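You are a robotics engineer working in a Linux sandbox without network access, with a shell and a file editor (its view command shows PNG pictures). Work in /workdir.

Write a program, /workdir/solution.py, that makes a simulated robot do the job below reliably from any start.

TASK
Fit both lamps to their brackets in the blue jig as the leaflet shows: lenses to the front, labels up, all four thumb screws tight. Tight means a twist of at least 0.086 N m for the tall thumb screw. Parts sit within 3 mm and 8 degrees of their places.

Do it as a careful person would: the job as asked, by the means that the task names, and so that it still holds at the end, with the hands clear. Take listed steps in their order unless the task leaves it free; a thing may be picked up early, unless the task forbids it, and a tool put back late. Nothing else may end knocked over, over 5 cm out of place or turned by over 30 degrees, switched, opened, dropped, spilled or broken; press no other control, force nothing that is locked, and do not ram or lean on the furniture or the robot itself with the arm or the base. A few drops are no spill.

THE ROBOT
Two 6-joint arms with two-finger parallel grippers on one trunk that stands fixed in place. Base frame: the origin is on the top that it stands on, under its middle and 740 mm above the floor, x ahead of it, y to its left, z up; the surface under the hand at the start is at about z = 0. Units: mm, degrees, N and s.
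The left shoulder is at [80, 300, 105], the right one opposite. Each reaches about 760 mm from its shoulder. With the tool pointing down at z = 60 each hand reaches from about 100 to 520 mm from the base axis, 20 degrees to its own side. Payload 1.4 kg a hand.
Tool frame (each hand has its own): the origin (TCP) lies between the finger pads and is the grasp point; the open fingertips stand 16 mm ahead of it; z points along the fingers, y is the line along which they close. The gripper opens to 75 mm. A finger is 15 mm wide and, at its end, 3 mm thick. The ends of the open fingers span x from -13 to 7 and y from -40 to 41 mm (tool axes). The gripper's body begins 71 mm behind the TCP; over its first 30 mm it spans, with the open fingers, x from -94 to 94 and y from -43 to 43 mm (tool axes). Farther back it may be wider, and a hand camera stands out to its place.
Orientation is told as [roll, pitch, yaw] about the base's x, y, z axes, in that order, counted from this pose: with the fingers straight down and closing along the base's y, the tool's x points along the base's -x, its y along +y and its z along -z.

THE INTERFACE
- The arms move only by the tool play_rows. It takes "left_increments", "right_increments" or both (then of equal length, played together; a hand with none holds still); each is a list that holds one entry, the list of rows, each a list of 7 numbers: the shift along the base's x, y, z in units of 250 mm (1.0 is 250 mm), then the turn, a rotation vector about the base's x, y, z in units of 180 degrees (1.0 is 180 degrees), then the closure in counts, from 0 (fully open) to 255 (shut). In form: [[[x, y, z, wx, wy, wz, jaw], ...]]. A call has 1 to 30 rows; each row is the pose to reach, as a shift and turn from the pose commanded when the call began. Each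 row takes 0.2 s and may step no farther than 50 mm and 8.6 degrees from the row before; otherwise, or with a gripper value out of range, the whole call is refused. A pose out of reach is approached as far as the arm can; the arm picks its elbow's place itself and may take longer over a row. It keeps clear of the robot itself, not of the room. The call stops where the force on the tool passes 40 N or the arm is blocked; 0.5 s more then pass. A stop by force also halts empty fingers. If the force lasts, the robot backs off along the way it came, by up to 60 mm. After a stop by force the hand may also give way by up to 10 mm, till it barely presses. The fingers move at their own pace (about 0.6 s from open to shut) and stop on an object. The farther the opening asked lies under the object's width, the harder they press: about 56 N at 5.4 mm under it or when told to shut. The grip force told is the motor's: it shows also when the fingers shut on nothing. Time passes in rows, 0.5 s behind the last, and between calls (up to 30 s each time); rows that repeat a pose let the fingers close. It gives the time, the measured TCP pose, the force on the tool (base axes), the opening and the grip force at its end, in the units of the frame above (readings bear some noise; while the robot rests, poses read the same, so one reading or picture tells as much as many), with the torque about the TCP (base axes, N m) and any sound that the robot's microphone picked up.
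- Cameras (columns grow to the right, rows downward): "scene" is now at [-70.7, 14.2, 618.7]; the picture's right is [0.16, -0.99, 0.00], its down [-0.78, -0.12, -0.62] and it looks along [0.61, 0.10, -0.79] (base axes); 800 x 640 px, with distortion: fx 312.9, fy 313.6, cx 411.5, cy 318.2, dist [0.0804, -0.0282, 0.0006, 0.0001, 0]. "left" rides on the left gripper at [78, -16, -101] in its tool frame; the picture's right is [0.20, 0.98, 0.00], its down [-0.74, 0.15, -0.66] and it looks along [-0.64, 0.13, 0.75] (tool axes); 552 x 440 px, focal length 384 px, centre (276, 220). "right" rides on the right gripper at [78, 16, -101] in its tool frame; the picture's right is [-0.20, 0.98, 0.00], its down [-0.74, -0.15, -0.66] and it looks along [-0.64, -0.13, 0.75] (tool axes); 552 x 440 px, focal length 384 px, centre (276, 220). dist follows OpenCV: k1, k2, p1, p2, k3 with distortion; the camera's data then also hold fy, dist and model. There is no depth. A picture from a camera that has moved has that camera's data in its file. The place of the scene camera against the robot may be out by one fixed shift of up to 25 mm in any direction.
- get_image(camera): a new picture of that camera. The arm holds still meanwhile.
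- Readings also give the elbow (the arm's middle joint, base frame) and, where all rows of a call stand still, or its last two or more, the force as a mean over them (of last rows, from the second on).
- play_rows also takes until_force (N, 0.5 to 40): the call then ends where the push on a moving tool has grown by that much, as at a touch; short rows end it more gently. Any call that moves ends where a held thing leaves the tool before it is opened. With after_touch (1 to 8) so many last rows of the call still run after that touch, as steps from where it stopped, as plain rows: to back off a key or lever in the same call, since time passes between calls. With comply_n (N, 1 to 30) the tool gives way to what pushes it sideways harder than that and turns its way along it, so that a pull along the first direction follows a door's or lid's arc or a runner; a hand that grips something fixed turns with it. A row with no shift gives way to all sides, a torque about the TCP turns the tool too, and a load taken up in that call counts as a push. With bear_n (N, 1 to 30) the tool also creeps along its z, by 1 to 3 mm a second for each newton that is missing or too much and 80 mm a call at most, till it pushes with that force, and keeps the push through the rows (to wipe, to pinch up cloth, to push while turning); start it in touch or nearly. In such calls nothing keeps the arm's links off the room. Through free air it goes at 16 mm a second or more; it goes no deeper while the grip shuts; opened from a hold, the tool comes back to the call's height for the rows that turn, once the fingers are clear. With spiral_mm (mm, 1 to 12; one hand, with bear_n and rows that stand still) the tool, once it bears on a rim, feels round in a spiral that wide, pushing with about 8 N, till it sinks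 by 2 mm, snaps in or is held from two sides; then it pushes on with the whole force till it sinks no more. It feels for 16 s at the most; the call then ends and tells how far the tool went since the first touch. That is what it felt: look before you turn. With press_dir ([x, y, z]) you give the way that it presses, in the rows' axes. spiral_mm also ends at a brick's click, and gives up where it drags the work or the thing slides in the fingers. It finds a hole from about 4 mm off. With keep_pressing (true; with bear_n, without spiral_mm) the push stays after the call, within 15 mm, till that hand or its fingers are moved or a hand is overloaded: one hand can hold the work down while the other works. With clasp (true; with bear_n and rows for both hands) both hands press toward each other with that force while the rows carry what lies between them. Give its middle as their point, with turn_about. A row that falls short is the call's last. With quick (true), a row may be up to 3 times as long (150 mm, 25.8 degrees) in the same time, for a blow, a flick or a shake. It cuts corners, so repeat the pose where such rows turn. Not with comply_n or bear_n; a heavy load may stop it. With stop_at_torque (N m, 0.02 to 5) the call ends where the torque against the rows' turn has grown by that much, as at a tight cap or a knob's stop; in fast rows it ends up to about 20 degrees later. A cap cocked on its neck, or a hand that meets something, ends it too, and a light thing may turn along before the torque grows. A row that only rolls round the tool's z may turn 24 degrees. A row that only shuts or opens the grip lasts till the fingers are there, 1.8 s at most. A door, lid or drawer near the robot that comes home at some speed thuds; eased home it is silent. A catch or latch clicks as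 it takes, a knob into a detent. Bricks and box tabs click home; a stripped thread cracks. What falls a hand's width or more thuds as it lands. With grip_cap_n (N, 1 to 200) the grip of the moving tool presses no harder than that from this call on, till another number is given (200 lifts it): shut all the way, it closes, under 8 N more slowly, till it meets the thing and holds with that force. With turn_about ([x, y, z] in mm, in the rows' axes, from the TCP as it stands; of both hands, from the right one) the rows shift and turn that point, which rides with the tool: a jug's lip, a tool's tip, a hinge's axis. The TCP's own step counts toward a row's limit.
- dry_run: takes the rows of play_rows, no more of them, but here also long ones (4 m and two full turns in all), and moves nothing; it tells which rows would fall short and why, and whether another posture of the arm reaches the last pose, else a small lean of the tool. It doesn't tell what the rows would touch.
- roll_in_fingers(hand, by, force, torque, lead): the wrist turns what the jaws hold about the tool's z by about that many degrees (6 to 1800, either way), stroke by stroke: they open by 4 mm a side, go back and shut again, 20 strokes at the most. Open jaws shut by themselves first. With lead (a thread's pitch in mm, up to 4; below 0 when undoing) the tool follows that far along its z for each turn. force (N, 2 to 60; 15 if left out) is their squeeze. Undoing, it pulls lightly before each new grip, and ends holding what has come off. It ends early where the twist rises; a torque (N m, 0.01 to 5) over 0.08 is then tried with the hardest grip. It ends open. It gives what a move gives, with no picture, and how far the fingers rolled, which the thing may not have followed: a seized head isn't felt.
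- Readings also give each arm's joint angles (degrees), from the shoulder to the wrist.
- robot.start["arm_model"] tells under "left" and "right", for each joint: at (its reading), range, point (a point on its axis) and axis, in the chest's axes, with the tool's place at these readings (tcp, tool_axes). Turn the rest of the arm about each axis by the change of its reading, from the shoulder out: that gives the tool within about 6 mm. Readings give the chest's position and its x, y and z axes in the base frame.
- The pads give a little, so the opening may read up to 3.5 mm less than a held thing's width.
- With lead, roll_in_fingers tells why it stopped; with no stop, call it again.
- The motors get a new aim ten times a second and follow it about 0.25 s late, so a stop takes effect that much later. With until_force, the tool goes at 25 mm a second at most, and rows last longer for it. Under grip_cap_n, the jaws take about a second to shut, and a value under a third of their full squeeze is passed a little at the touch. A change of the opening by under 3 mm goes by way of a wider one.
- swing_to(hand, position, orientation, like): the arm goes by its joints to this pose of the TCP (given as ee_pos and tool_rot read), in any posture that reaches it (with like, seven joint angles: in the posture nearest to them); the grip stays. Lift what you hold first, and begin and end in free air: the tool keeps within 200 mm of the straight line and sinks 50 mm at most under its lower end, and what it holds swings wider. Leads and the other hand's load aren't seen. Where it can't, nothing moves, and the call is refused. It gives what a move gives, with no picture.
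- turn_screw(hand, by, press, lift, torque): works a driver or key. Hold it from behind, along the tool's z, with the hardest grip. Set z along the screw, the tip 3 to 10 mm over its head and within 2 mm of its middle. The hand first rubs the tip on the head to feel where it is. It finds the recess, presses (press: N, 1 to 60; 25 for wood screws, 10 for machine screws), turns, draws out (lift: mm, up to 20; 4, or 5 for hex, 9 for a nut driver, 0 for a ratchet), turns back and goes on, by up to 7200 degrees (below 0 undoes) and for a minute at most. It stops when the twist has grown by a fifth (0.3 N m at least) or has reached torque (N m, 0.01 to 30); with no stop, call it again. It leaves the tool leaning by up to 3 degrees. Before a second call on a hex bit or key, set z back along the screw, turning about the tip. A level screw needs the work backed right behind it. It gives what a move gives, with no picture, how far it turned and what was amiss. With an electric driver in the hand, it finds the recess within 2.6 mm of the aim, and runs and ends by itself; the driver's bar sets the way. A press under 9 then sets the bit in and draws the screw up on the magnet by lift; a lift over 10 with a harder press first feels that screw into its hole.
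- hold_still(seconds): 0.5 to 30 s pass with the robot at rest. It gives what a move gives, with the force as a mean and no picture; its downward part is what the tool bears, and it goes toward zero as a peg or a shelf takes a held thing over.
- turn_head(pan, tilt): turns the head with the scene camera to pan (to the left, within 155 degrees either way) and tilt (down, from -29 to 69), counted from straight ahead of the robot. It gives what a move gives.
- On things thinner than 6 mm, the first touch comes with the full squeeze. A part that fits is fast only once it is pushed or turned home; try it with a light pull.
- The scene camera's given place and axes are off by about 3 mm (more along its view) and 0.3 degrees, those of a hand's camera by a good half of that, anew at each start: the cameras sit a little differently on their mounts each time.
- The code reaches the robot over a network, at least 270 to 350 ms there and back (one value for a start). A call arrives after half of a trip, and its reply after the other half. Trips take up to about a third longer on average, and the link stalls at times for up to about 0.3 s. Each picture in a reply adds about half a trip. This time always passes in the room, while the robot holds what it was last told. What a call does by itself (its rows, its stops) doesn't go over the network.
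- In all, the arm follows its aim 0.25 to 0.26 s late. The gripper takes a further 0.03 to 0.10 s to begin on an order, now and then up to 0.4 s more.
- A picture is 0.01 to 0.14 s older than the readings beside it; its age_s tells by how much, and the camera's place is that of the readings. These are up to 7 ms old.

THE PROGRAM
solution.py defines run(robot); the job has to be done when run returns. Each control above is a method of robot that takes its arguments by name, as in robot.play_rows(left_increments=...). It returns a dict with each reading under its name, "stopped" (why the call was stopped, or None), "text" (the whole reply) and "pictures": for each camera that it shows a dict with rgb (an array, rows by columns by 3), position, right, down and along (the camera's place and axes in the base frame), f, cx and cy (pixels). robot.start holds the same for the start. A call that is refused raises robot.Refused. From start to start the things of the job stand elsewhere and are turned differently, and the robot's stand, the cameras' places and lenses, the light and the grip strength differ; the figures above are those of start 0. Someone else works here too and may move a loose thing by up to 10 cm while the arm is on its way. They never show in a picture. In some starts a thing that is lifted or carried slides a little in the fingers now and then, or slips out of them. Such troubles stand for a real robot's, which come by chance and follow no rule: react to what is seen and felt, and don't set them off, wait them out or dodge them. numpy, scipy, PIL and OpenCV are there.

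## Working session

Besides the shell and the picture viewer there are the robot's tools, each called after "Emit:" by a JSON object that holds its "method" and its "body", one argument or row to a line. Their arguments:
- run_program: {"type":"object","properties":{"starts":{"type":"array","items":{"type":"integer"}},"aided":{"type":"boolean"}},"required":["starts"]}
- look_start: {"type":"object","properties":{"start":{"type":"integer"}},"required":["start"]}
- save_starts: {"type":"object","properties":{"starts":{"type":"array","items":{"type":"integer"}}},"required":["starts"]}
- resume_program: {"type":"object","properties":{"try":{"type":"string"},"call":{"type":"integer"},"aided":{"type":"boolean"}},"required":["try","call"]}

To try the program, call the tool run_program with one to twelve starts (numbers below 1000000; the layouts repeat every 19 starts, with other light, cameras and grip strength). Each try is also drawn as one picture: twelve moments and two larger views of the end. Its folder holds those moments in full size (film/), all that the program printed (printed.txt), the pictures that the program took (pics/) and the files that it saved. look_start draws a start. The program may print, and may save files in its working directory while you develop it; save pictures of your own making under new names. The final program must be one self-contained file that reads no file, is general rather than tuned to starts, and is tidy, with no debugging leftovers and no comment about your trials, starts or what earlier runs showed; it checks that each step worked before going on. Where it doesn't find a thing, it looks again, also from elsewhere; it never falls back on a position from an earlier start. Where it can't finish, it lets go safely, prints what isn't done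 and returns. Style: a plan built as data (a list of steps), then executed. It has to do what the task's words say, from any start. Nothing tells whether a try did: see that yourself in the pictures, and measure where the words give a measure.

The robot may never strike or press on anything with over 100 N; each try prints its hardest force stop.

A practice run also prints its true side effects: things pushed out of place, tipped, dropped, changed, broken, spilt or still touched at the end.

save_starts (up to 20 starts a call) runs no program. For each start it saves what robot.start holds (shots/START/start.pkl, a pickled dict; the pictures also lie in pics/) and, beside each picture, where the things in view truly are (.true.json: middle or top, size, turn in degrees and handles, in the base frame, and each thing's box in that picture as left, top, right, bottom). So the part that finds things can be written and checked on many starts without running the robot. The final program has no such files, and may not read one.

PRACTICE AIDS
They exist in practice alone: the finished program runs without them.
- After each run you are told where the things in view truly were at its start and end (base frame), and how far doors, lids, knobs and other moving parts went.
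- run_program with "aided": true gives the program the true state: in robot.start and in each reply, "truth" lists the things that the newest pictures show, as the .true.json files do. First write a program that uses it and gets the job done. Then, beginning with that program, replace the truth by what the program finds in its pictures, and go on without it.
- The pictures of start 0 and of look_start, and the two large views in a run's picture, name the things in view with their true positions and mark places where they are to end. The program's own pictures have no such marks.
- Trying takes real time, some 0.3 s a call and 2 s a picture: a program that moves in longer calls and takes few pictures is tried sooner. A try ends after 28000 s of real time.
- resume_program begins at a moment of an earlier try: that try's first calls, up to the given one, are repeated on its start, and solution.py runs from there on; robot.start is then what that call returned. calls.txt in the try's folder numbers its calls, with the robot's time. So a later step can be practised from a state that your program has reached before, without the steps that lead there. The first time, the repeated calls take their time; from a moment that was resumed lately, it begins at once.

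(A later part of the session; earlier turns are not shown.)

```bash
cd /workdir; ls; wc -l src/*.py; cat src/a_geom.py src/d_arm.py
```

```text
dev
pics
runs
shots
solution.py
src
start0
   79 src/a_geom.py
  229 src/b_vision.py
   57 src/c_parts.py
  196 src/d_arm.py
   85 src/e_find.py
  159 src/f_cell.py
  133 src/g_survey.py
  139 src/h_carry.py
   13 src/i_screws.py
 1090 total
"""Fit two lamps to their brackets in the blue jig and tighten the four thumb screws.

Units are mm, degrees and N. A pose is a 4 x 4 matrix. The hands' readings are off by degrees, so every grasp
and every placing is aimed by fitting solid models of the parts to the hand cameras' pictures.
"""
from itertools import product

import cv2
import numpy as np
from scipy.optimize import least_squares
from scipy.spatial import ConvexHull
from scipy.spatial.transform import Rotation

# ---------------------------------------------------------------- poses

X, Y, Z = np.eye(3)
inv = np.linalg.inv
norm = np.linalg.norm
DOWN = np.diag([-1.0, 1.0, -1.0, 1.0])
SIDE = {"left": 1, "right": -1}


def unit(v):
    return v / np.maximum(norm(v, axis=-1, keepdims=True), 1e-12)


def shift(*v):
    pose = np.eye(4)
    pose[:3, 3] = np.ravel(v)
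    return pose


def turn(axis, degrees=1.0):
    pose = np.eye(4)
    pose[:3, :3] = cv2.Rodrigues(np.radians(np.asarray(axis, float) * degrees))[0]
    return pose


def turn_of(pose):
    """The rotation vector of a pose, in degrees."""
    return Rotation.from_matrix(pose[:3, :3]).as_rotvec(degrees=True)


def apply(pose, points):
    return np.asarray(points, float) @ pose[:3, :3].T + pose[:3, 3]


def nudged(pose, step):
    """The pose shifted by step[:3] and turned about its own origin by step[3:], in the outer axes."""
    out = turn(step[3:]) @ pose
    out[:3, 3] = pose[:3, 3] + step[:3]
    return out


def gap(pose, origin):
    """The step that nudges origin into pose."""
    return np.r_[pose[:3, 3] - origin[:3, 3], turn_of(pose @ inv(origin))]


def frame(position, x, y, z):
    u, _, vt = np.linalg.svd(np.column_stack([x, y, z]))
    pose = shift(position)
    pose[:3, :3] = u @ vt
    return pose


def tool_pose(position, angles):
    """A pose from a position and the robot's roll, pitch and yaw."""
    return shift(position) @ turn(Z, angles[2]) @ turn(Y, angles[1]) @ turn(X, angles[0]) @ DOWN


def heading(pose):
    return np.degrees(np.arctan2(pose[1, 0], pose[0, 0]))


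def lean(pose):
    return np.degrees(np.arccos(np.clip(pose[2, 2], -1, 1)))


# ---------------------------------------------------------------- the arms

JOINTS = [0, 1, 3, 4, 5, 6]
FRICTION = np.array([0.37, 1.25, 1.0, 1.0, 1.0, 0.7])  # degrees by which a moving joint trails its command
SHAKES = np.array([(1,) + signs for signs in product((1, -1), repeat=5)]) * [0.55, 1.25, 1.1, 1.0, 0.9, 0.7]
SAG = np.array([0.0, 0.25, 0.15, 0.03, 0.07, 0.0])
CAMERA = np.array([77.7, -15.9, -100.9])  # the left camera's place in its tool frame; the right one mirrors it
PER_DEGREE = np.array([1, 1, 1, 2.5, 2.5, 2.5])  # weighs a degree against a millimetre
LEANING = np.array([1, 1, 1, 0.4, 0.4, 0.4])  # the same where the place matters more than the turn


class Trouble(Exception):
    """A step went wrong in a way that a fresh attempt may mend."""


class Chain:
    """The kinematics of one arm."""

    def __init__(self, start, hand):
        model, chest = start["arm_model"][hand], np.array(start["chest position"])
        self.at = np.array(model["at"])[JOINTS]
        self.low, self.high = np.array(model["range"])[JOINTS].T
        self.points, self.axes = np.array(model["point"])[JOINTS] + chest, unit(np.array(model["axis"])[JOINTS])
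        self.tool = frame(model["tcp"] + chest, *model["tool_axes"])

    def unfold(self, joints):
        """The tool's pose, and each joint's point and axis."""
        pose, points, axes = np.eye(4), [], []
        for point, axis, angle in zip(self.points, self.axes, joints - self.at):
            points.append(apply(pose, point))
            axes.append(pose[:3, :3] @ axis)
            link = turn(axis, angle)
            link[:3, 3] = point - link[:3, :3] @ point
            pose = pose @ link
        return pose @ self.tool, np.array(points), np.array(axes)

    def pose(self, joints):
        return self.unfold(joints)[0]

    def solve(self, goal, joints, margin=0.0, weights=PER_DEGREE):
        """The joints that come nearest to a pose, and by how much they miss it."""
        low, high = self.low + margin, self.high - margin
        joints = np.clip(joints, low, high)
        for _ in range(50):
            pose, points, axes = self.unfold(joints)
            miss = gap(goal, pose) * weights
            slopes = np.column_stack([np.radians(np.cross(axes, pose[:3, 3] - points)), axes]) * weights
            step = np.linalg.solve(slopes @ slopes.T + 0.02 * np.eye(6), slopes @ miss)
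            slopes[((joints <= low) & (step < 0)) | ((joints >= high) & (step > 0))] = 0
            step = np.linalg.solve(slopes @ slopes.T + 0.02 * np.eye(6), slopes @ miss)
            if np.abs(step).max() < 0.005:
                break
            joints = np.clip(joints + step * min(1, 15 / np.abs(step).max()), low, high)
        return joints, norm(miss)


class Arm:
    """One arm with its hand and camera. Joint angles and poses are true ones: the readings plus found offsets."""

    def __init__(self, robot, hand):
        self.robot, self.hand, self.side = robot, hand, SIDE[hand]
        self.chain = Chain(robot.start, hand)
        self.offsets, self.bias, self.jaw, self.load, self.nests = np.zeros(6), -SAG, 0.0, None, {}
        self.heed(robot.start)
        self.aim = self.read_pose
        self.match_camera(View(robot.start["pictures"][hand]))
        self.mount = self.told_mount

    def heed(self, reply):
        self.reply, self.opening = reply, reply[f"{self.hand}_opening"]
        self.read_pose = tool_pose(reply[f"{self.hand}_ee_pos"], reply[f"{self.hand}_tool_rot"])
        self.read_joints = self.chain.solve(self.read_pose, np.array(reply[f"{self.hand}_joint angles"])[JOINTS])[0]

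    @property
    def joints(self):
        return self.read_joints + self.offsets

    @property
    def pose(self):
        return self.chain.pose(self.joints)

    def posture(self, goal, exact=True):
        """The joints for a pose. Where it is out of reach: None if exact, else joints that lean the hand."""
        toward = goal[:3, 3] - self.chain.points[0]
        base = np.degrees(np.arctan2(toward[1], toward[0])) * self.chain.axes[0, 2]
        joints, miss = self.chain.solve(goal, np.array([base, 25, 80, 60, 90, 0]), 5)
        if not exact:
            return self.chain.solve(goal, joints, 5, LEANING)[0]
        return joints if miss < 0.5 else None

    def sync(self):
        """Make the robot's commanded pose known, by swinging to where the hand already is."""
        place, angles, joints = (list(self.reply[f"{self.hand}_{name}"]) for name in ("ee_pos", "tool_rot", "joint angles"))
        self.heed(self.robot.swing_to(hand=self.hand, position=place, orientation=angles, like=joints))
        self.aim = tool_pose(place, angles)

    def play(self, path, jaws=None, **options):
        """Command a list of joint angles, one row each; rows that would step too far are split."""
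        rows, last = [], self.aim
        for joints, jaw in zip(path, jaws or [self.jaw] * len(path)):
            pose = self.chain.pose(joints - self.offsets)
            step = gap(pose, last)
            parts = int(max(norm(step[:3]) / 48, norm(step[3:]) / 8.2)) + 1
            rows += [(nudged(last, step * (k + 1) / parts), jaw) for k in range(parts)]
            last = pose
        while rows:
            steps = [gap(pose, self.aim) for pose, _ in rows[:30]]
            count = next((k for k, step in enumerate(steps) if norm(step[3:]) > 160), len(steps))
            increments = [[*(step[:3] / 250), *(step[3:] / 180), jaw] for step, (_, jaw) in zip(steps[:count], rows)]
            self.heed(self.robot.play_rows(**{f"{self.hand}_increments": [np.array(increments).tolist()]}, **options))
            (self.aim, self.jaw), rows = rows[count - 1], rows[count:]
            if self.reply["stopped"]:
                self.aim = self.read_pose
                raise Trouble(f"the {self.hand} hand was stopped: {self.reply['stopped']}")

    def led(self, path):
        """Commands for a path, each joint ahead of it by what its friction takes."""
        rates = np.diff([self.joints] + list(path), axis=0)
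        return list(path + self.bias + FRICTION * np.tanh(rates / (0.1 * np.abs(rates).max(1, keepdims=True) + 0.01)))

    def shake(self, joints):
        """A swing of all joints, each by about its friction, that moves the fingertips least."""
        pose, points, axes = self.chain.unfold(joints)
        return SHAKES[norm(SHAKES @ np.cross(axes, apply(pose, 10 * Z) - points), axis=1).argmin()]

    def shaken(self, joints, size=3.0):
        """Commands that shake the joints through their friction, so that they come to rest at these angles."""
        sizes = np.r_[np.linspace(size, 1.4, 8) * (-1) ** np.arange(8), 0.1]
        return list(joints + self.bias + sizes[:, None] * self.shake(joints))

    def line(self, goals, pace):
        """Joint angles along straight lines through poses, at about pace mm a row."""
        joints, path, last = self.joints, [], self.pose
        for goal in goals:
            step = gap(goal, last)
            count = int(norm(step * [1, 1, 1, 5, 5, 5]) / pace) + 1
            for k in range(count):
                joints, _ = self.chain.solve(nudged(last, step * (k + 1) / count), joints, 3, LEANING)
                path.append(joints)
            last = goal

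    def move(self, *goals, pace=15.0):
        commands = self.led(self.line(goals, pace))
        self.play(commands + commands[-1:])

    def settle(self, goal, tolerance=1.0, tries=4, pace=8.0):
        """Go to a pose in free air as exactly as the joints allow; tells how far the hand misses it."""
        path = self.line([goal], pace)
        commands = self.led(path)[:-1] + [path[-1] + self.bias]
        for _ in range(tries):
            self.play(commands + self.shaken(path[-1]))
            self.bias, commands = np.clip(self.bias + 0.5 * (path[-1] - self.joints), -2.5, 2.5), []
            miss = norm(gap(goal, self.pose)[:3])
            if miss < tolerance:
                break
        return miss

    def ease(self, goal, pace=2.5):
        """Go slowly to a pose with the joints kept loose by a tremor, so that the hand yields to what it meets."""
        path = self.line([goal], pace)
        path = np.vstack([path, [path[-1]] * (4 + len(path) % 2)])
        sizes = np.r_[np.full(len(path) - 3, 2.1), 1.8, 1.5, 0] * (-1) ** np.arange(len(path))
        self.play(path + self.bias + sizes[:, None] * self.shake(path[-1]))

    def open_to(self, width, **options):
        joints = self.chain.solve(self.aim, self.read_joints)[0] + self.offsets
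        self.play([joints], [255 * (1 - width / 75)], **options)

    def match_camera(self, view):
        """Note how a picture's pose follows from the tool's: by the mount, and by a shift in the base frame."""
        self.told_mount = inv(self.read_pose) @ view.pose
        self.told_mount[:3, 3] = CAMERA * [1, self.side, 1]
        self.told_shift = (view.pose - self.read_pose @ self.told_mount)[:3, 3]

    def look(self):
        view = View(self.robot.get_image(camera=self.hand)["pictures"][self.hand])
        self.read_pose = shift(-self.told_shift) @ view.pose @ inv(self.told_mount)
        self.read_joints = self.chain.solve(self.read_pose, self.read_joints)[0]
        view.pose = self.pose @ self.mount
        view.blocked = view.cover(finger_solids(self.opening) + palm_solids(self.opening), inv(self.mount), 4)
        return view

    def find_mount(self):
        """Find how the camera truly sits on the hand, from the outline of the open fingers."""
        self.heed(self.robot.hold_still(seconds=1.0))
        view = View(self.robot.get_image(camera=self.hand)["pictures"][self.hand])
        self.match_camera(view)
        view.blocked[345:] = True
        fingers = Shape("dark", finger_solids(self.opening))
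        guesses = [shift(step) @ inv(self.told_mount) for step in (0 * X, 3 * X, -3 * X, 3 * Y, -3 * Y)]
        fit = max((Fit(view, fingers, guess, spread(2.5, 0.2), 14) for guess in guesses), key=lambda f: f.support)
        self.mount = inv(fit.pose)
        return fit.share
```

```bash
cd /workdir; cat src/f_cell.py src/g_survey.py
```

```text
# ---------------------------------------------------------------- what stands where, and getting about

LANES = np.arange(-600.0, 601.0, 40.0)  # strips of the table, by their y


def dotted(solid, spacing):
    """Points about spacing apart all over the faces of a box."""
    low, high = solid.min(0), solid.max(0)
    axes = [np.linspace(a, b, int((b - a) / spacing) + 2) for a, b in zip(low, high)]
    points = np.stack(np.meshgrid(*axes), -1).reshape(-1, 3)
    return points[((points == low) | (points == high)).any(1)]


def hand_points(arm):
    """Points on the hand less its fingers, in the tool's frame."""
    camera = box(-16, 16, -16, 16, -24, 2)
    return np.vstack([dotted(box(-94, 14, -48, 48, -101, -66), 25), apply(arm.mount, dotted(camera, 20)),
                      dotted(box(14, 60, -15, 15, -115, -85), 25)])


def finger_points(opening):
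    solids = finger_solids(opening)
    return np.vstack([solid[:4] + (solid[4:] - solid[:4]) * f for solid in solids for f in (0, 0.33, 0.67)])


class Thing:
    """A loose part. Its pose is in the base frame, or in the tool's frame while it is held."""

    def __init__(self, shape, pose):
        self.shape, self.pose, self.fitted = shape, pose, False


class Cell:
    """The robot and what it knows of its surroundings."""

    def __init__(self, robot):
        self.robot = robot
        self.arms = {hand: Arm(robot, hand) for hand in SIDE}
        self.left, self.right = self.arms["left"], self.arms["right"]
        self.jig, self.things, self.head_shift = None, [], np.zeros(3)
        self.backdrop = np.full(len(LANES), 1000.0)

    def nest(self, number):
        return self.jig @ shift(number * NEST_PITCH * X)

    def scenery(self, view, but=None):
        """The shapes that may hide another, posed in the camera's frame."""
        items = [(JIG, self.jig)] if but not in (JIG, NEST) else []
        items += [(thing.shape, thing.pose) for thing in self.things if thing is not but]
        items += [(arm.load.shape, arm.pose @ arm.load.pose) for arm in self.arms.values() if arm.load not in (None, but)]
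        items = [(shape, inv(view.pose) @ pose) for shape, pose in items]
        return [(shape, pose) for shape, pose in items if pose[2, 3] > 20 and norm(pose[:3, 3]) < 500]

    def obstacles(self, but=None):
        """Boxes, as (pose, corners), around everything on the table."""
        boxes = [(self.jig, box(-50, 187, -55, 55, -NEST_TOP, 8 - NEST_TOP))]
        boxes += [(self.nest(k), solid) for k in (0, 1)
                  for solid in (box(-28, 34, -45, 45, -10, 9), box(-28, 34, -24, 24, -NEST_TOP, 29))]
        for thing in self.things:
            if thing is not but:
                boxes.append((thing.pose, thing.shape.corners))
            if thing.shape is SCREW and HOLDER_TOP < thing.pose[2, 3] < 30:
                boxes.append((shift(*thing.pose[:2, 3], 0), box(-45, 45, -45, 45, 0, HOLDER_TOP)))
        return [(inv(pose), corners.min(0), corners.max(0)) for pose, corners in boxes]

    def room(self, arm, joints, boxes, whole=True):
        """The least distance from the arm to the surroundings; whole takes in the fingers and their load."""
        tool, pivots, _ = arm.chain.unfold(joints)
        spine = np.vstack([pivots[2:5], apply(tool, [-44, 0, -170]), apply(tool, [-44, 0, -120])])
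        links = np.vstack([np.linspace(a, b, 5) for a, b in zip(spine, spine[1:])])
        points = [hand_points(arm)]
        if whole:
            points.append(finger_points(arm.opening))
            if arm.load:
                points.append(apply(arm.load.pose, dotted(arm.load.shape.corners, 25)))
        points = np.vstack([links, apply(tool, np.vstack(points))])
        distance = np.minimum(points[:, 2], (np.interp(points[:, 1], LANES, self.backdrop) - points[:, 0]) * 0.89
                              + points[:, 2] * 0.45)
        for to_box, low, high in boxes:
            beyond = np.abs(apply(to_box, points) - (low + high) / 2) - (high - low) / 2
            distance = np.minimum(distance, norm(np.maximum(beyond, 0), axis=1) + np.minimum(beyond.max(1), 0))
        distance[:len(links)] -= 38
        return distance.min()

    def travel(self, arm, goal):
        """Take an arm to these joint angles, over whatever lies between."""
        def raised(joints, height):
            pose = arm.chain.pose(joints)
            if pose[2, 3] >= height:
                return joints
            return arm.chain.solve(shift((height - pose[2, 3]) * Z) @ pose, joints, 4, LEANING)[0]

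        def between(a, b):
            step = gap(arm.chain.pose(b), arm.chain.pose(a))
            count = int(max(norm(step[:3]) / 30, norm(step[3:]) / 7, np.abs(b - a).max() / 7)) + 1
            return np.linspace(a, b, count + 1)[1:] if np.abs(b - a).max() > 0.01 else np.empty((0, 6))

        boxes, start, options = self.obstacles(), arm.joints, []
        ends = [(arm.chain.pose(q)[:3, 3], self.room(arm, q, boxes)) for q in (start, goal)]
        for height in (0, 110, 150, 190, 230, 270):
            stops = [start, raised(start, height), raised(goal, height), goal]
            path = np.vstack([between(a, b) for a, b in zip(stops, stops[1:])] + [goal])
            wanted = [min([30] + [room + 0.15 * norm(arm.chain.pose(q)[:3, 3] - end) for end, room in ends]) for q in path]
            options.append((min(self.room(arm, q, boxes) - need for q, need in zip(path, wanted)), path))
            if options[-1][0] > -2:
                break
        path = max(options, key=lambda option: option[0])[1]
        arm.play(arm.led(np.vstack([path, goal, goal])))

    def choose(self, arm, options, but=None):
        """Of (merit, poses, tag) options, the tag of the one that the arm reaches with the most room."""
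        boxes, ranked = self.obstacles(but), []
        for merit, poses, tag in options:
            postures = [arm.posture(pose) for pose in poses]
            if all(q is not None for q in postures):
                room = min(self.room(arm, q, boxes, whole=False) for q in postures)
                ranked.append((merit + min(room, 20) + 3 * min(room - 6, 0), tag))
        if not ranked:
            raise Trouble(f"the {arm.hand} hand cannot reach there")
        return max(ranked, key=lambda entry: entry[0])[1]

    def go(self, arm, pose):
        """Travel to a pose to look from, leaning the hand or keeping higher where it has to."""
        boxes = self.obstacles()
        for rise in range(0, 100, 10):
            joints = arm.posture(shift(rise * Z) @ pose, exact=False)
            if self.room(arm, joints, boxes) > 24:
                break
        self.travel(arm, joints)

    def park(self, arm):
        goal = np.array([55 * arm.side * arm.chain.axes[0, 2], 5, 85, 65, 90, 0])
        if np.abs(goal - arm.joints).max() > 8:
            self.travel(arm, goal)

    # -------- seeing

    def head_view(self, pan=5.0):
        self.robot.turn_head(pan=pan, tilt=58.0)
        view = View(self.robot.get_image(camera="scene")["pictures"]["scene"])
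        view.pose = shift(self.head_shift) @ view.pose
        for arm in self.arms.values():
            tool, pivots, _ = arm.chain.unfold(arm.joints)
            spine = np.vstack([pivots[0] * [1, 1, 0], pivots[1:5], apply(tool, [-40, 0, -80]), tool[:3, 3]])
            ball = prism(circle(48, 8), 2, -40, 40)
            solids = [np.vstack([a + ball, b + ball]) for a, b in zip(spine, spine[1:])]
            view.blocked |= view.cover(solids + [spine[0] + box(-45, 50, -110, 110, 0, 10)], inv(view.pose))
        return view

    def sight(self, view, shape, pose, mm, degrees, but=None, axes=np.eye(4)):
        """Fit a shape near a pose in the base frame, which may be off by mm and degrees along the given axes."""
        to_camera = inv(view.pose)
        guess = to_camera @ pose
        reach = np.clip(1.5 * np.max(mm) * view.focal[0] / max(guess[2, 3], 80), 5, 18)
        fit = Fit(view, shape, guess, spread(mm, degrees, to_camera @ axes), reach, self.scenery(view, but or shape))
        fit.place = view.pose @ fit.pose
        return fit


# ---------------------------------------------------------------- surveying the table and calibrating the arms

STANCES = {BRACKET: upright(0, range(0, 180, 15)), LAMP: upright(LAMP_HALF_HEIGHT, range(0, 360, 20)),
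           SCREW: [shift(0, 0, HOLDER_TOP + HEAD_LENGTH / 2)]}


def on_table(points):
    return (points[:, 0] > 70) & (points[:, 0] < 640) & (np.abs(points[:, 1]) < 580)


def find_jig(cell, view):
    found = search(view, JIG, blueness(view), upright(NEST_TOP, range(-30, 31, 6)), on_table)
    if not found or found[0][0] < 0.6:
        raise Trouble("the jig is not in sight")
    cell.jig = found[0][1]


def find_backdrop(cell, view):
    """For each strip of the table, the x at which the leaflet or the wall begins."""
    red, green, _ = np.moveaxis(view.smooth, 2, 0)
    xs = np.arange(cell.jig[0, 3] + 190, 800, 3.0)
    grid = np.stack(np.meshgrid(xs, LANES, [0.0]), -1)[:, :, 0]
    pixels = view.pixels(apply(inv(view.pose), grid))
    ground = np.median(red[~view.blocked & (green > 1.15 * red)])
    pale = (sample(red, pixels) > 1.35 * ground) & (sample(red / (green + 1), pixels) > 0.88)
    edge = np.where(pale.any(1), xs[pale.argmax(1)], xs[-1])
    cell.backdrop = np.minimum(np.minimum(np.r_[edge[1:], edge[-1]], np.r_[edge[0], edge[:-1]]), edge)


def spot_things(cell, view, where, shapes=(LAMP, BRACKET, SCREW), least=0.5):
    """The loose things that a picture shows, the likeliest first."""
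    def free(points):
        before_backdrop = points[:, 0] < np.interp(points[:, 1], LANES, cell.backdrop) + 25
        return on_table(points) & before_backdrop & where(points)

    likeness, blocked, things = darkness(view), view.blocked, []
    for thing in cell.things:
        if thing.fitted:
            view.blocked = view.blocked | view.cover(thing.shape.solids, inv(view.pose) @ thing.pose, 2)
    found = [(score, shape, pose) for shape in shapes
             for score, pose in apart(search(view, shape, likeness, STANCES[shape], free), 25, least)]
    taken = np.zeros_like(blocked)
    for score, shape, pose in sorted(found, key=lambda entry: -entry[0] + 0.15 * (entry[1] is SCREW)):
        mask = view.cover(shape.solids, inv(view.pose) @ pose)
        if (mask & taken).sum() < 0.3 * mask.sum():
            things.append(Thing(shape, pose))
            things[-1].score = score
            taken |= mask
    view.blocked = blocked
    return things


def survey(cell, pan=5.0):
    """Look over the table with the head and list the loose things anew."""
    for arm in cell.arms.values():
        cell.park(arm)
    view = cell.head_view(pan)
    find_backdrop(cell, view)
    cell.things = [thing for thing in cell.things if thing.fitted] + spot_things(cell, view, on_table)
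    return view


def get_ready(cell):
    """Find the jig, clear the head's view and find how the hand cameras sit."""
    find_jig(cell, cell.head_view())
    for arm in cell.arms.values():
        arm.sync()
        arm.move(shift(-70, 0, 90) @ turn_in_place(arm.pose, Y, -15), pace=25)
        cell.park(arm)
        if arm.find_mount() < 0.6:
            raise Trouble(f"the {arm.hand} camera does not show its fingers well")
    survey(cell)


def turn_in_place(pose, axis, degrees):
    return nudged(pose, np.r_[0, 0, 0, axis * degrees])


def facing(arm, target, attitude, distance):
    """A pose of the tool, turned as given, from which its camera has the target just over the fingertips."""
    pose = attitude.copy()
    pose[:3, 3] = target - pose[:3, :3] @ apply(arm.mount, distance * unit(np.array([0, -0.2, 1])))
    return pose


def from_side(arm, roll, dip):
    """The tool's attitude for work on a screw of its own side: dipped below its axis and rolled about it."""
    toward = -arm.side * Y
    return frame(np.zeros(3), -Z, np.cross(toward, -Z), toward) @ turn(Z, arm.side * roll) @ turn(Y, dip)


def calibrate(cell):
    """Look at the jig from several postures, and find from that each joint's offset and the jig's true place."""
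    rough, sightings = cell.jig, []

    def unpack(values):
        return {"left": values[:6], "right": values[6:12]}, nudged(rough, np.r_[values[12:15], 0, 0, values[15]])

    def errors(values):
        offsets, jig = unpack(values)
        terms = [values / np.r_[[1.3] * 12, 20, 20, 1, 5]]
        for arm, joints, seen, weights in sightings:
            terms.append(weights @ gap(seen, inv(arm.chain.pose(joints + offsets[arm.hand]) @ arm.mount) @ jig))
        return np.concatenate(terms)

    values = np.zeros(16)
    for arm in cell.arms.values():
        stands = [(0, tool_pose(0 * X, (0, -20, -35 * arm.side)), 250), (1, tool_pose(0 * X, (0, -25, 0)), 215),
                  (1, from_side(arm, 40, 55), 215), (0, from_side(arm, -10, 52), 215),
                  (0, tool_pose(0 * X, (0, -5, 10 * arm.side)), 195)]
        for number, attitude, distance in stands:
            cell.go(arm, facing(arm, cell.nest(number)[:3, 3] + 8 * Z, attitude, distance))
            view = arm.look()
            guess = slide(view, JIG, inv(view.pose) @ cell.jig, blueness(view) - 0.4, 100)
            guesses = [shift(guess[:3, 3] * scale) @ guess for scale in (0, 0.05, -0.05)]
            fit = max((Fit(view, JIG, guess, spread(10, 3), 16) for guess in guesses), key=lambda f: f.support)
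            if fit.share > 0.7:
                doubt = inv(fit.information + inv(spread(10, 3))) + spread(1.0, 0.25)
                sightings.append((arm, arm.read_joints, fit.pose, np.linalg.cholesky(inv(doubt)).T))
                values = least_squares(errors, values, loss="soft_l1", f_scale=2.0).x
                offsets, cell.jig = unpack(values)
                for each in cell.arms.values():
                    each.offsets = offsets[each.hand]
        cell.park(arm)
        if sum(sighting[0] is arm for sighting in sightings) < 3:
            raise Trouble(f"the {arm.hand} camera did not find the jig")
    view = cell.head_view()
    guess = slide(view, JIG, inv(view.pose) @ cell.jig, blueness(view) - 0.4, 24)
    guess = shift(guess[:3, 3]) @ shift(-(inv(view.pose) @ cell.jig)[:3, 3]) @ inv(view.pose) @ cell.jig
    cell.head_shift += cell.jig[:3, 3] - (view.pose @ Fit(view, JIG, guess, spread(12, 0.3), 4).pose)[:3, 3]
    survey(cell)
```

```bash
cd /workdir; cat src/h_carry.py src/i_screws.py src/c_parts.py; cat dev/xc.py dev/hook.py dev/mk.sh
```

```text
# ---------------------------------------------------------------- picking parts up and seating them

def pitched(tip, degrees):
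    """A tool pose with the fingertips at a point, closing along y, and the hand leaning toward -x."""
    return shift(tip) @ turn(Y, -degrees) @ DOWN @ shift(-16 * Z)


def backed(pose, distance):
    return pose @ shift(-distance * Z)


def see_standing(cell, view, thing, mm):
    """Refine the pose of a thing that stands on the table; tells whether it is there."""
    fit = cell.sight(view, thing.shape, thing.pose, [mm, mm, 1.5], [0.5, 0.5, 1.5 * mm], but=thing)
    if fit.share > 0.7 and fit.support > 40:
        thing.pose = fit.place
        return True
    return False


def seek(cell, view, thing):
    """Find a thing in a hand's picture, although it may have been moved; tells whether it is there."""
    expected = thing.pose
    others = [other for other in cell.things if other is not thing and other.shape is thing.shape]
    found = spot_things(cell, view, lambda points: norm(points[:, :2] - expected[:2, 3], axis=1) < 150,
                        [thing.shape], 0.3)
    found = [seen for seen in found if all(norm(seen.pose[:2, 3] - other.pose[:2, 3]) > 25 for other in others)]
    for seen in sorted(found, key=lambda seen: norm(seen.pose[:2, 3] - expected[:2, 3])):
        thing.pose = seen.pose
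        if see_standing(cell, view, thing, 5):
            return True
    thing.pose = expected
    return False


def grasp_options(thing, seat):
    """Ways to hold a bracket or a lamp with which it can be both picked up and seated."""
    turns_and_sides = product((0, 180), (1, -1)) if thing.shape is BRACKET else [(0, 0)]
    for (flip, side), pitch in product(turns_and_sides, range(5, 50, 5)):
        if thing.shape is BRACKET:
            grasp = pitched((0, side * (EAR_FACE - EAR_THICKNESS / 2), AXIS_HEIGHT - 13), pitch)
        else:
            grasp = pitched((0, 0, 13 + 5.5 * np.sin(np.radians(pitch))), pitch)
        at_table, at_seat = thing.pose @ turn(Z, flip) @ grasp, seat @ grasp
        yield -0.2 * abs(pitch - 15), [at_table, backed(at_table, 32), at_seat, shift(36 * Z) @ at_seat], (flip, grasp)


def pick_up(cell, arm, thing, seat):
    """Grasp a bracket or a lamp and lift it."""
    middle = thing.shape.corners.mean(0)
    for _ in range(4):
        flip, grasp = cell.choose(arm, grasp_options(thing, seat), but=thing)
        thing.pose = before = thing.pose @ turn(Z, flip)
        cell.go(arm, facing(arm, apply(thing.pose, middle), thing.pose @ grasp, 215))
        if not seek(cell, arm.look(), thing):
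            raise Trouble("the part is not where it was seen")
        if thing.shape is BRACKET and thing.pose[:3, 0] @ before[:3, 0] < 0:
            thing.pose = thing.pose @ turn(Z, 180)
        if norm(gap(thing.pose, before) * [1, 1, 1, 1, 1, 2]) > 40:
            continue
        arm.settle(backed(thing.pose @ grasp, 32), tolerance=2.5, tries=2, pace=14)
        if see_standing(cell, arm.look(), thing, 3):
            break
    else:
        raise Trouble("the part does not stay in one place")
    if thing.shape is BRACKET:
        arm.open_to(24)
    arm.settle(backed(thing.pose @ grasp, 26), tolerance=1.5, tries=2)
    arm.ease(thing.pose @ grasp, pace=4)
    arm.open_to(0)
    width = EAR_THICKNESS if thing.shape is BRACKET else LAMP_WIDTH
    if abs(arm.opening - width) > 5:
        arm.open_to(75)
        arm.move(backed(arm.pose, 40))
        raise Trouble("the fingers did not close on the part")
    cell.things.remove(thing)
    arm.load, thing.pose = thing, inv(grasp)
    arm.move(shift(45 * Z) @ arm.pose, pace=12)
    see_held(cell, arm, arm.look(), 3)


def see_held(cell, arm, view, mm):
    """Refine the pose of the load in the fingers."""
    load, tool = arm.load, arm.pose
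    for scale in (1, 3):
        fit = cell.sight(view, load.shape, tool @ load.pose, [mm * scale, 1, mm * scale], [1.5, 2 * mm * scale, 1.5],
                         but=load, axes=tool)
        if fit.share > 0.65:
            load.pose = inv(tool) @ fit.place
            return
    raise Trouble("the part is no longer in the fingers as it was")


def see_nest(cell, arm, view, number):
    """Where a nest is as this arm reckons its own place, by the picture if that shows enough of it."""
    fit = cell.sight(view, NEST, cell.nest(number), 2.5, 0.4)
    if fit.share > 0.7 and fit.support > 70:
        arm.nests[number] = fit.place
    return arm.nests.get(number, cell.nest(number))


def seat_part(cell, shape, number):
    """Put a bracket into a nest, or a lamp into the bracket there."""
    arm = cell.left
    in_nest = shift((AXIS_HEIGHT if shape is LAMP else 0) * Z)
    loose = [thing for thing in cell.things if thing.shape is shape and not thing.fitted]
    if not loose:
        raise Trouble("no such part is in sight")
    thing = min(loose, key=lambda thing: norm(thing.pose[:2, 3] - cell.jig[:2, 3]))
    nest = arm.nests.get(number, cell.nest(number))
    pick_up(cell, arm, thing, nest @ in_nest)

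    def tool_for(x, z):
        return nest @ shift(x, 0, z) @ in_nest @ inv(thing.pose)

    high, low, x = (54, 40, 1.0) if shape is LAMP else (40, 12, -1.5)
    cell.travel(arm, arm.posture(tool_for(x, high), exact=False))
    see_held(cell, arm, arm.look(), 1.5)
    arm.settle(tool_for(x, low), tolerance=1.5, tries=3)
    view = arm.look()
    see_held(cell, arm, view, 1.5)
    nest = see_nest(cell, arm, view, number)
    if norm(gap(tool_for(x, low), arm.pose)[:3]) > 1.2:
        arm.settle(tool_for(x, low), tolerance=1.0, tries=3)
    arm.ease(tool_for(x / 2, -1.5), pace=3)
    arm.open_to(75 if shape is LAMP else 16)
    arm.load, thing.pose = None, nest @ in_nest
    cell.things.append(thing)
    arm.ease(backed(arm.pose, 20), pace=5)
    arm.move(backed(arm.pose, 20))
    arm.open_to(75)
    cell.go(arm, facing(arm, apply(nest, 25 * Z), arm.pose, 205))
    view = arm.look()
    nest = see_nest(cell, arm, view, number)
    fit = cell.sight(view, shape, nest @ in_nest, 1.5, 2, but=thing)
    off = gap(inv(nest) @ fit.place, in_nest)
    thing.fitted, thing.off = True, off


# ---------------------------------------------------------------- handling the thumb screws

def screw_grasp(spin, dip, short=1.0):
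    """The tool's pose in a screw's frame, with the fingertips ending short of the head's underside."""
    return turn(Z, spin) @ DOWN @ shift(1.6, 0, HEAD_LENGTH / 2 - short) @ turn(Y, dip) @ shift(5.1, 0, -16)


def screw_seat(arm, nest):
    """The pose of a screw of this arm's side when it is home, with its x up."""
    out = arm.side * Y
    return nest @ frame(out * (EAR_FACE + HEAD_LENGTH / 2) + AXIS_HEIGHT * Z, Z, np.cross(out, Z), out)


# ---------------------------------------------------------------- the parts

NEST_TOP, NEST_PITCH, AXIS_HEIGHT = 62.0, 135.7, 46.0
EAR_FACE, EAR_THICKNESS = 38.0, 1.5
LAMP_WIDTH, LAMP_HALF_HEIGHT = 68.0, 33.3
HEAD_RADIUS, HEAD_LENGTH, SHANK_LENGTH = 10.5, 9.0, 8.0
HOLDER_TOP = 16.0


def nest_solids():
    """Origin: the middle of the bracket's pocket, with x away from the lens."""
    walls = ([(-27.9, 0), (-27.9, 21.6), (-24.2, 21.6), (-21.2, 14.3), (-21.2, 0)],
             [(-21.2, 0), (-21.2, 12.3), (-19.5, 12.3), (-14.8, 5.2), (-14.8, 0)],
             [(27.3, 0), (27.3, 15.9), (16.3, 14.6), (15.2, 10.2), (15.2, 0)])
    stop = prism([(44.8, 0), (44.8, 8.2), (41.3, 8.2), (38.5, 4.1), (38.5, 0)], 0, -11.9, 11.9)
    post = prism([(27.3, 0), (33.6, 0), (33.6, 29), (27.3, 24.9)], 1, 14, 21.9)
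    plate = box(-27.9, 33.6, -44.8, 44.8, -9, 0)
    return [plate] + [prism(wall, 1, -21.9, 21.9) for wall in walls] + both_sides(stop, post)


def bracket_shape():
    """Origin: the middle of its underside, with y along the screws."""
    widths = [(14.5, 0), (14.5, 17.6), (10, 26), (7.6, 34.3), (7.6, AXIS_HEIGHT)]
    ear = [[(a, z), (-a, z), (-b, top), (b, top)] for (a, z), (b, top) in zip(widths, widths[1:])]
    ear = [prism(o, 1, EAR_FACE - EAR_THICKNESS, EAR_FACE) for o in ear + [circle(10.4) + [0, AXIS_HEIGHT]]]
    return Shape("dark", [box(-14.5, 14.5, -EAR_FACE, EAR_FACE, 0, EAR_THICKNESS)] + both_sides(*ear))


def lamp_shape():
    """Origin: midway between its threads, with x away from the lens and the label toward z."""
    sections = (-20.4, 33.4, 33.3, 11.7), (7, 33.4, 33.3, 11.7), (18.5, 32, 30.5, 11.7), (25.8, 27.7, 26.3, 8.4)
    body = np.vstack([flat(rounded(a, b, radius), 0, x) for x, a, b, radius in sections])
    boss = prism(np.vstack([circle(9, 12), circle(3.4, 6) + [0, 20.9]]), 1, -35, 35)
    lens = flat(rounded(25.7, 27.7, 4.3), 0, -20.4), -X
    label = flat(oblong(4.7, 13.1) - [0.35, 0], 2, LAMP_HALF_HEIGHT), Z
    threads = [(flat(circle(4, 12), 1, side * 35), side * Y) for side in (1, -1)]
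    return Shape("dark", [body, boss], [lens, label] + threads)


def finger_solids(opening):
    sections = (16, -5.1, 5.5, 0, 2.7), (4.7, -15.2, 6.1, -0.15, 4.3), (-10.4, -28.6, 5.7, 0.55, 7.1), \
        (-57, -65.2, 7.4, 2.6, 24.5)
    rings = [box(a, b, inner + opening / 2, outer + opening / 2, z, z)[::2] for z, a, b, inner, outer in sections]
    return both_sides(*[np.vstack(pair) for pair in zip(rings, rings[1:])])


def palm_solids(opening):
    return both_sides(box(-70, 12, opening / 2, opening / 2 + 30, -75, -56)) + [box(-90, 14, -50, 50, -90, -62)]


NEST = Shape("blue", nest_solids())
JIG = Shape("blue", nest_solids() + [solid + NEST_PITCH * X for solid in nest_solids()])
BRACKET, LAMP = bracket_shape(), lamp_shape()
# A screw's origin is the middle of its head; its shank points along -z.
SCREW = Shape("dark", [prism(circle(HEAD_RADIUS), 2, -HEAD_LENGTH / 2, HEAD_LENGTH / 2)])


def setup(robot,path):
    global cell,arm,th,S
    cell=restore(path,robot); arm=cell.right; th=arm.load
    nest=shift(-1.2,0.8,-0.3)@cell.nest(0); S=screw_seat(arm,nest); arm.bias=-SAG
def goal(spin,d): return S@shift(0,0,d)@turn(Z,spin)@inv(th.pose)
def twist():
    r=arm.reply; F=np.array(r[arm.hand+'_wrist_force']); T=np.array(r[arm.hand+'_ft_torque'])
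    return (T+np.cross((arm.pose[:3,3]-(arm.pose@th.pose)[:3,3])/1000,F))@S[:3,2]
def off(tag):
    rel=inv(S)@arm.pose@th.pose
    T=arm.robot.get_image(camera='right')['truth']; T={t['name'].split()[-1]:t for t in T if abs(t['centre'][0]-300)<50 and abs(t['centre'][1]-20)<90}
    c=np.array(T['screw']['centre'])-[299,20,108]
    say('R',tag,rel[:3,3],f'spin {heading(rel):.1f} twist {twist():.3f} true',np.array([c[2],-c[0],-c[1]-38.5]),T['screw']['tilt'],T['screw']['foot_top_z'],'br',np.array(T['bracket']['centre'])-[299,20,90],T['bracket']['tilt'],'lamp',np.array(T['lamp']['centre'])-[305,20,108],T['lamp']['tilt'],'F',arm.reply['right_wrist_force'],arm.opening,arm.reply['right_gripper_force'])
    return -c[1]-38.5
def arc(a,b,d,step):
    q=arm.joints; out=[]
    for s in np.linspace(a,b,int(abs(a-b)/step)+2)[1:]:
        q=arm.chain.solve(goal(s,d),q,3,LEANING)[0]; out.append(q)
    return np.array(out)
COMPLIANCE=np.array([.72,.72,.72,5.7,5.7,5.7])
def shaky(arm,path,size):
    path=np.array(path); n=len(path)+len(path)%2
    path=np.vstack([path,[path[-1]]*(n-len(path)+4)])
    sizes=np.r_[np.full(len(path)-4,size),np.linspace(size,1.4,4)]*(-1)**np.arange(len(path))
    arm.play(list(path+arm.bias+sizes[:,None]*arm.shake(path[-1]))+[path[-1]+arm.bias])
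def hold(L,N,force):
    L.bias=-SAG; L.open_to(0,grip_cap_n=200)
    tip=apply(N,[-6,6*L.side,AXIS_HEIGHT+LAMP_HALF_HEIGHT])
    at=lambda z:shift(tip+z*Z)@from_side(L,10,48)@shift(-5,0,-16)
    cell.travel(L,L.posture(at(35),False)); L.settle(at(6),tolerance=2,tries=2)
    shaky(L,L.line([at(-3)],2),2.6); say('touch',gap(L.pose,at(0)))
    q=L.joints; T,P,A=L.chain.unfold(q); dq=COMPLIANCE*(np.cross(A,apply(T,[5,0,16])-P)@(-force*Z))/1000
    shaky(L,[q+dq*f for f in (.25,.5,.75,1)],2.6); say('bear',gap(L.pose,at(0)),dq,L.reply[L.hand+'_wrist_force'])
    return at

# ======== dev hooks
import pickle as _pk, os as _os, time as _time, traceback as _tb
np.set_printoptions(precision=2,suppress=True,linewidth=200)
_N={'call':0,'pic':0,'t':0}; _VIEWS=[]
NAME={id(JIG):'JIG',id(NEST):'NEST',id(BRACKET):'BRACKET',id(LAMP):'LAMP',id(SCREW):'SCREW'}
class Spy:
    def __init__(s,r): s.r=r; s.start=r.start; s.Refused=r.Refused; s.verbose=False
    def __getattr__(s,n):
        f=getattr(s.r,n)
        def g(**k):
            o=f(**k); _N['call']+=1
            if 't' in o: _N['t']=o['t']
            if o.get('stopped'): tell(f"STOPPED {n}: {o['stopped']}")
            extra={a:b for a,b in o.items() if not a.startswith(('left_','right_','chest','head','right joints','left joints')) and a not in('stopped','text','t','pictures','taken','truth')}
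            if extra: say('  NOTE',n,extra)
            return o
        return g
_LOG=open('log.txt','w')
def say(*a): print(f"[{_N['call']} {_N['t']:.0f}s]",*a,flush=True,file=_LOG)
def tell(*a): say(*a); print(f"[{_N['call']} {_N['t']:.0f}s]",*a,flush=True)
_vi=View.__init__
def _vinit(s,p):
    _vi(s,p); s.no=_N['call']; s.items=[]; _VIEWS.append(s)
    while len(_VIEWS)>1: _flush(_VIEWS.pop(0))
View.__init__=_vinit
def _flush(v):
    _os.makedirs('dbg',exist_ok=True)
    d={k:x for k,x in v.__dict__.items() if k not in('smooth','blueness','brightness','rgb','blocked')}
    d['png']=cv2.imencode('.jpg',v.rgb[...,::-1],[1,96,cv2.IMWRITE_JPEG_SAMPLING_FACTOR,cv2.IMWRITE_JPEG_SAMPLING_FACTOR_444])[1]; d['blocked']=np.packbits(v.blocked)
    _pk.dump(d,open(f'dbg/{v.no:04d}.pkl','wb'))
_fi=Fit.__init__
def _finit(s,view,shape,guess,doubt,reach=8.0,others=()):
    _fi(s,view,shape,guess,doubt,reach,others)
    view.items.append(dict(name=NAME.get(id(shape),'?'),pose=s.pose,guess=guess,share=s.share,support=s.support,doubt=doubt,reach=reach,others=[(NAME.get(id(a)),b) for a,b in others]))
Fit.__init__=_finit
_sight=Cell.sight
def _s(s,view,shape,pose,*a,**k):
    f=_sight(s,view,shape,pose,*a,**k); say('  sight',NAME.get(id(shape)),f'share {f.share:.2f} n {f.support:.0f} at',f.place[:3,3],'moved',gap(f.place,pose)); return f
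Cell.sight=_s
_settle=Arm.settle
def _st(s,goal,*a,**k):
    c=_N['call']; m=_settle(s,goal,*a,**k); say('  settle',s.hand,f"{_N['call']-c} calls",gap(s.pose,goal),'bias',s.bias); return m
Arm.settle=_st
_play=Arm.play
def _pl(s,path,*a,**k):
    try: _play(s,path,*a,**k)
    finally: say('    play',s.hand[0],len(path),'at',s.pose[:3,3],'q-cmd',s.joints-path[-1]+s.bias,'open',s.opening,s.reply[s.hand+'_gripper_force'],'F',s.reply[s.hand+'_wrist_force'])
Arm.play=_pl
_ease=Arm.ease
def _ea(s,goal,*a,**k):
    o=_ease(s,goal,*a,**k); say('  ease',s.hand,gap(s.pose,goal)); return o
Arm.ease=_ea
_look=Arm.look
def _lk(s):
    v=_look(s); v.hand=s.hand; v.tool=s.pose; v.mount=s.mount; v.opening=s.opening; return v
Arm.look=_lk
def things(cell):
    for t in cell.things: say('   ',NAME[id(t.shape)],t.pose[:3,3],f'head {heading(t.pose):.0f} lean {lean(t.pose):.0f}',t.fitted,round(getattr(t,'score',0),2))
class _P(_pk.Pickler):
    def persistent_id(s,o):
        if isinstance(o,Spy): return 'robot'
        if isinstance(o,Shape): return NAME[id(o)]
        if isinstance(o,type) and o.__name__ in('Cell','Arm','Chain','Thing'): return o.__name__
def checkpoint(cell,tag=''):
    _os.makedirs('ck',exist_ok=True)
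    for a in cell.arms.values(): a.reply={k:v for k,v in a.reply.items() if k!='pictures'}
    def enc(o):
        if isinstance(o,(Cell,Arm,Chain,Thing)):
            if id(o) not in memo: memo[id(o)]=d={'__cls':type(o).__name__}; d.update({k:enc(v) for k,v in o.__dict__.items()})
            return memo[id(o)]
        if isinstance(o,Spy): return ('__ref','robot')
        if isinstance(o,Shape): return ('__ref',NAME[id(o)])
        if isinstance(o,list): return [enc(v) for v in o]
        if isinstance(o,dict): return {k:enc(v) for k,v in o.items()}
        return o
    memo={}; _pk.dump(enc(cell),open(f"ck/{_N['call']:04d}.pkl",'wb')); say('checkpoint',tag)
def restore(path,robot):
    memo={}; G=globals()
    def dec(o):
        if isinstance(o,dict) and '__cls' in o:
            if id(o) not in memo:
                memo[id(o)]=n=object.__new__(G[o['__cls']]); n.__dict__.update({k:dec(v) for k,v in o.items() if k!='__cls'})
            return memo[id(o)]
        if isinstance(o,tuple) and len(o)==2 and isinstance(o[0],str) and o[0]=='__ref': return robot if o[1]=='robot' else G[o[1]]
        if isinstance(o,list): return [dec(v) for v in o]
        if isinstance(o,dict): return {k:dec(v) for k,v in o.items()}
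        return o
    _N['call']=int(_os.path.basename(path)[:4])
    return dec(_pk.load(open(path,'rb')))
def run(robot):
    try: main(Spy(robot))
    except Exception: tell(_tb.format_exc()[-700:])
    finally:
        for v in _VIEWS: _flush(v)

def truth(robot,tag='',near=(300,20),cam='right'):
    o=robot.get_image(camera=cam); T=o.get('truth') or []
    if isinstance(T,dict): T=T.get('things',T)
    say('      TRUE',tag,[(t['name'].split()[-1],t['centre'],t['yaw'],t['tilt'],{k:v for k,v in t.items() if k not in('name','centre','yaw','tilt','size','box','foot_top_z')}) for t in T if abs(t['centre'][0]-near[0])<50 and abs(t['centre'][1]-near[1])<90])
    return o
#!/bin/bash
# usage: mk.sh experiment.py
cd /workdir; cat src/[a-z]_*.py dev/hook.py dev/$1 > solution.py; python -c "import ast;ast.parse(open('solution.py').read())" && wc -l solution.py
```

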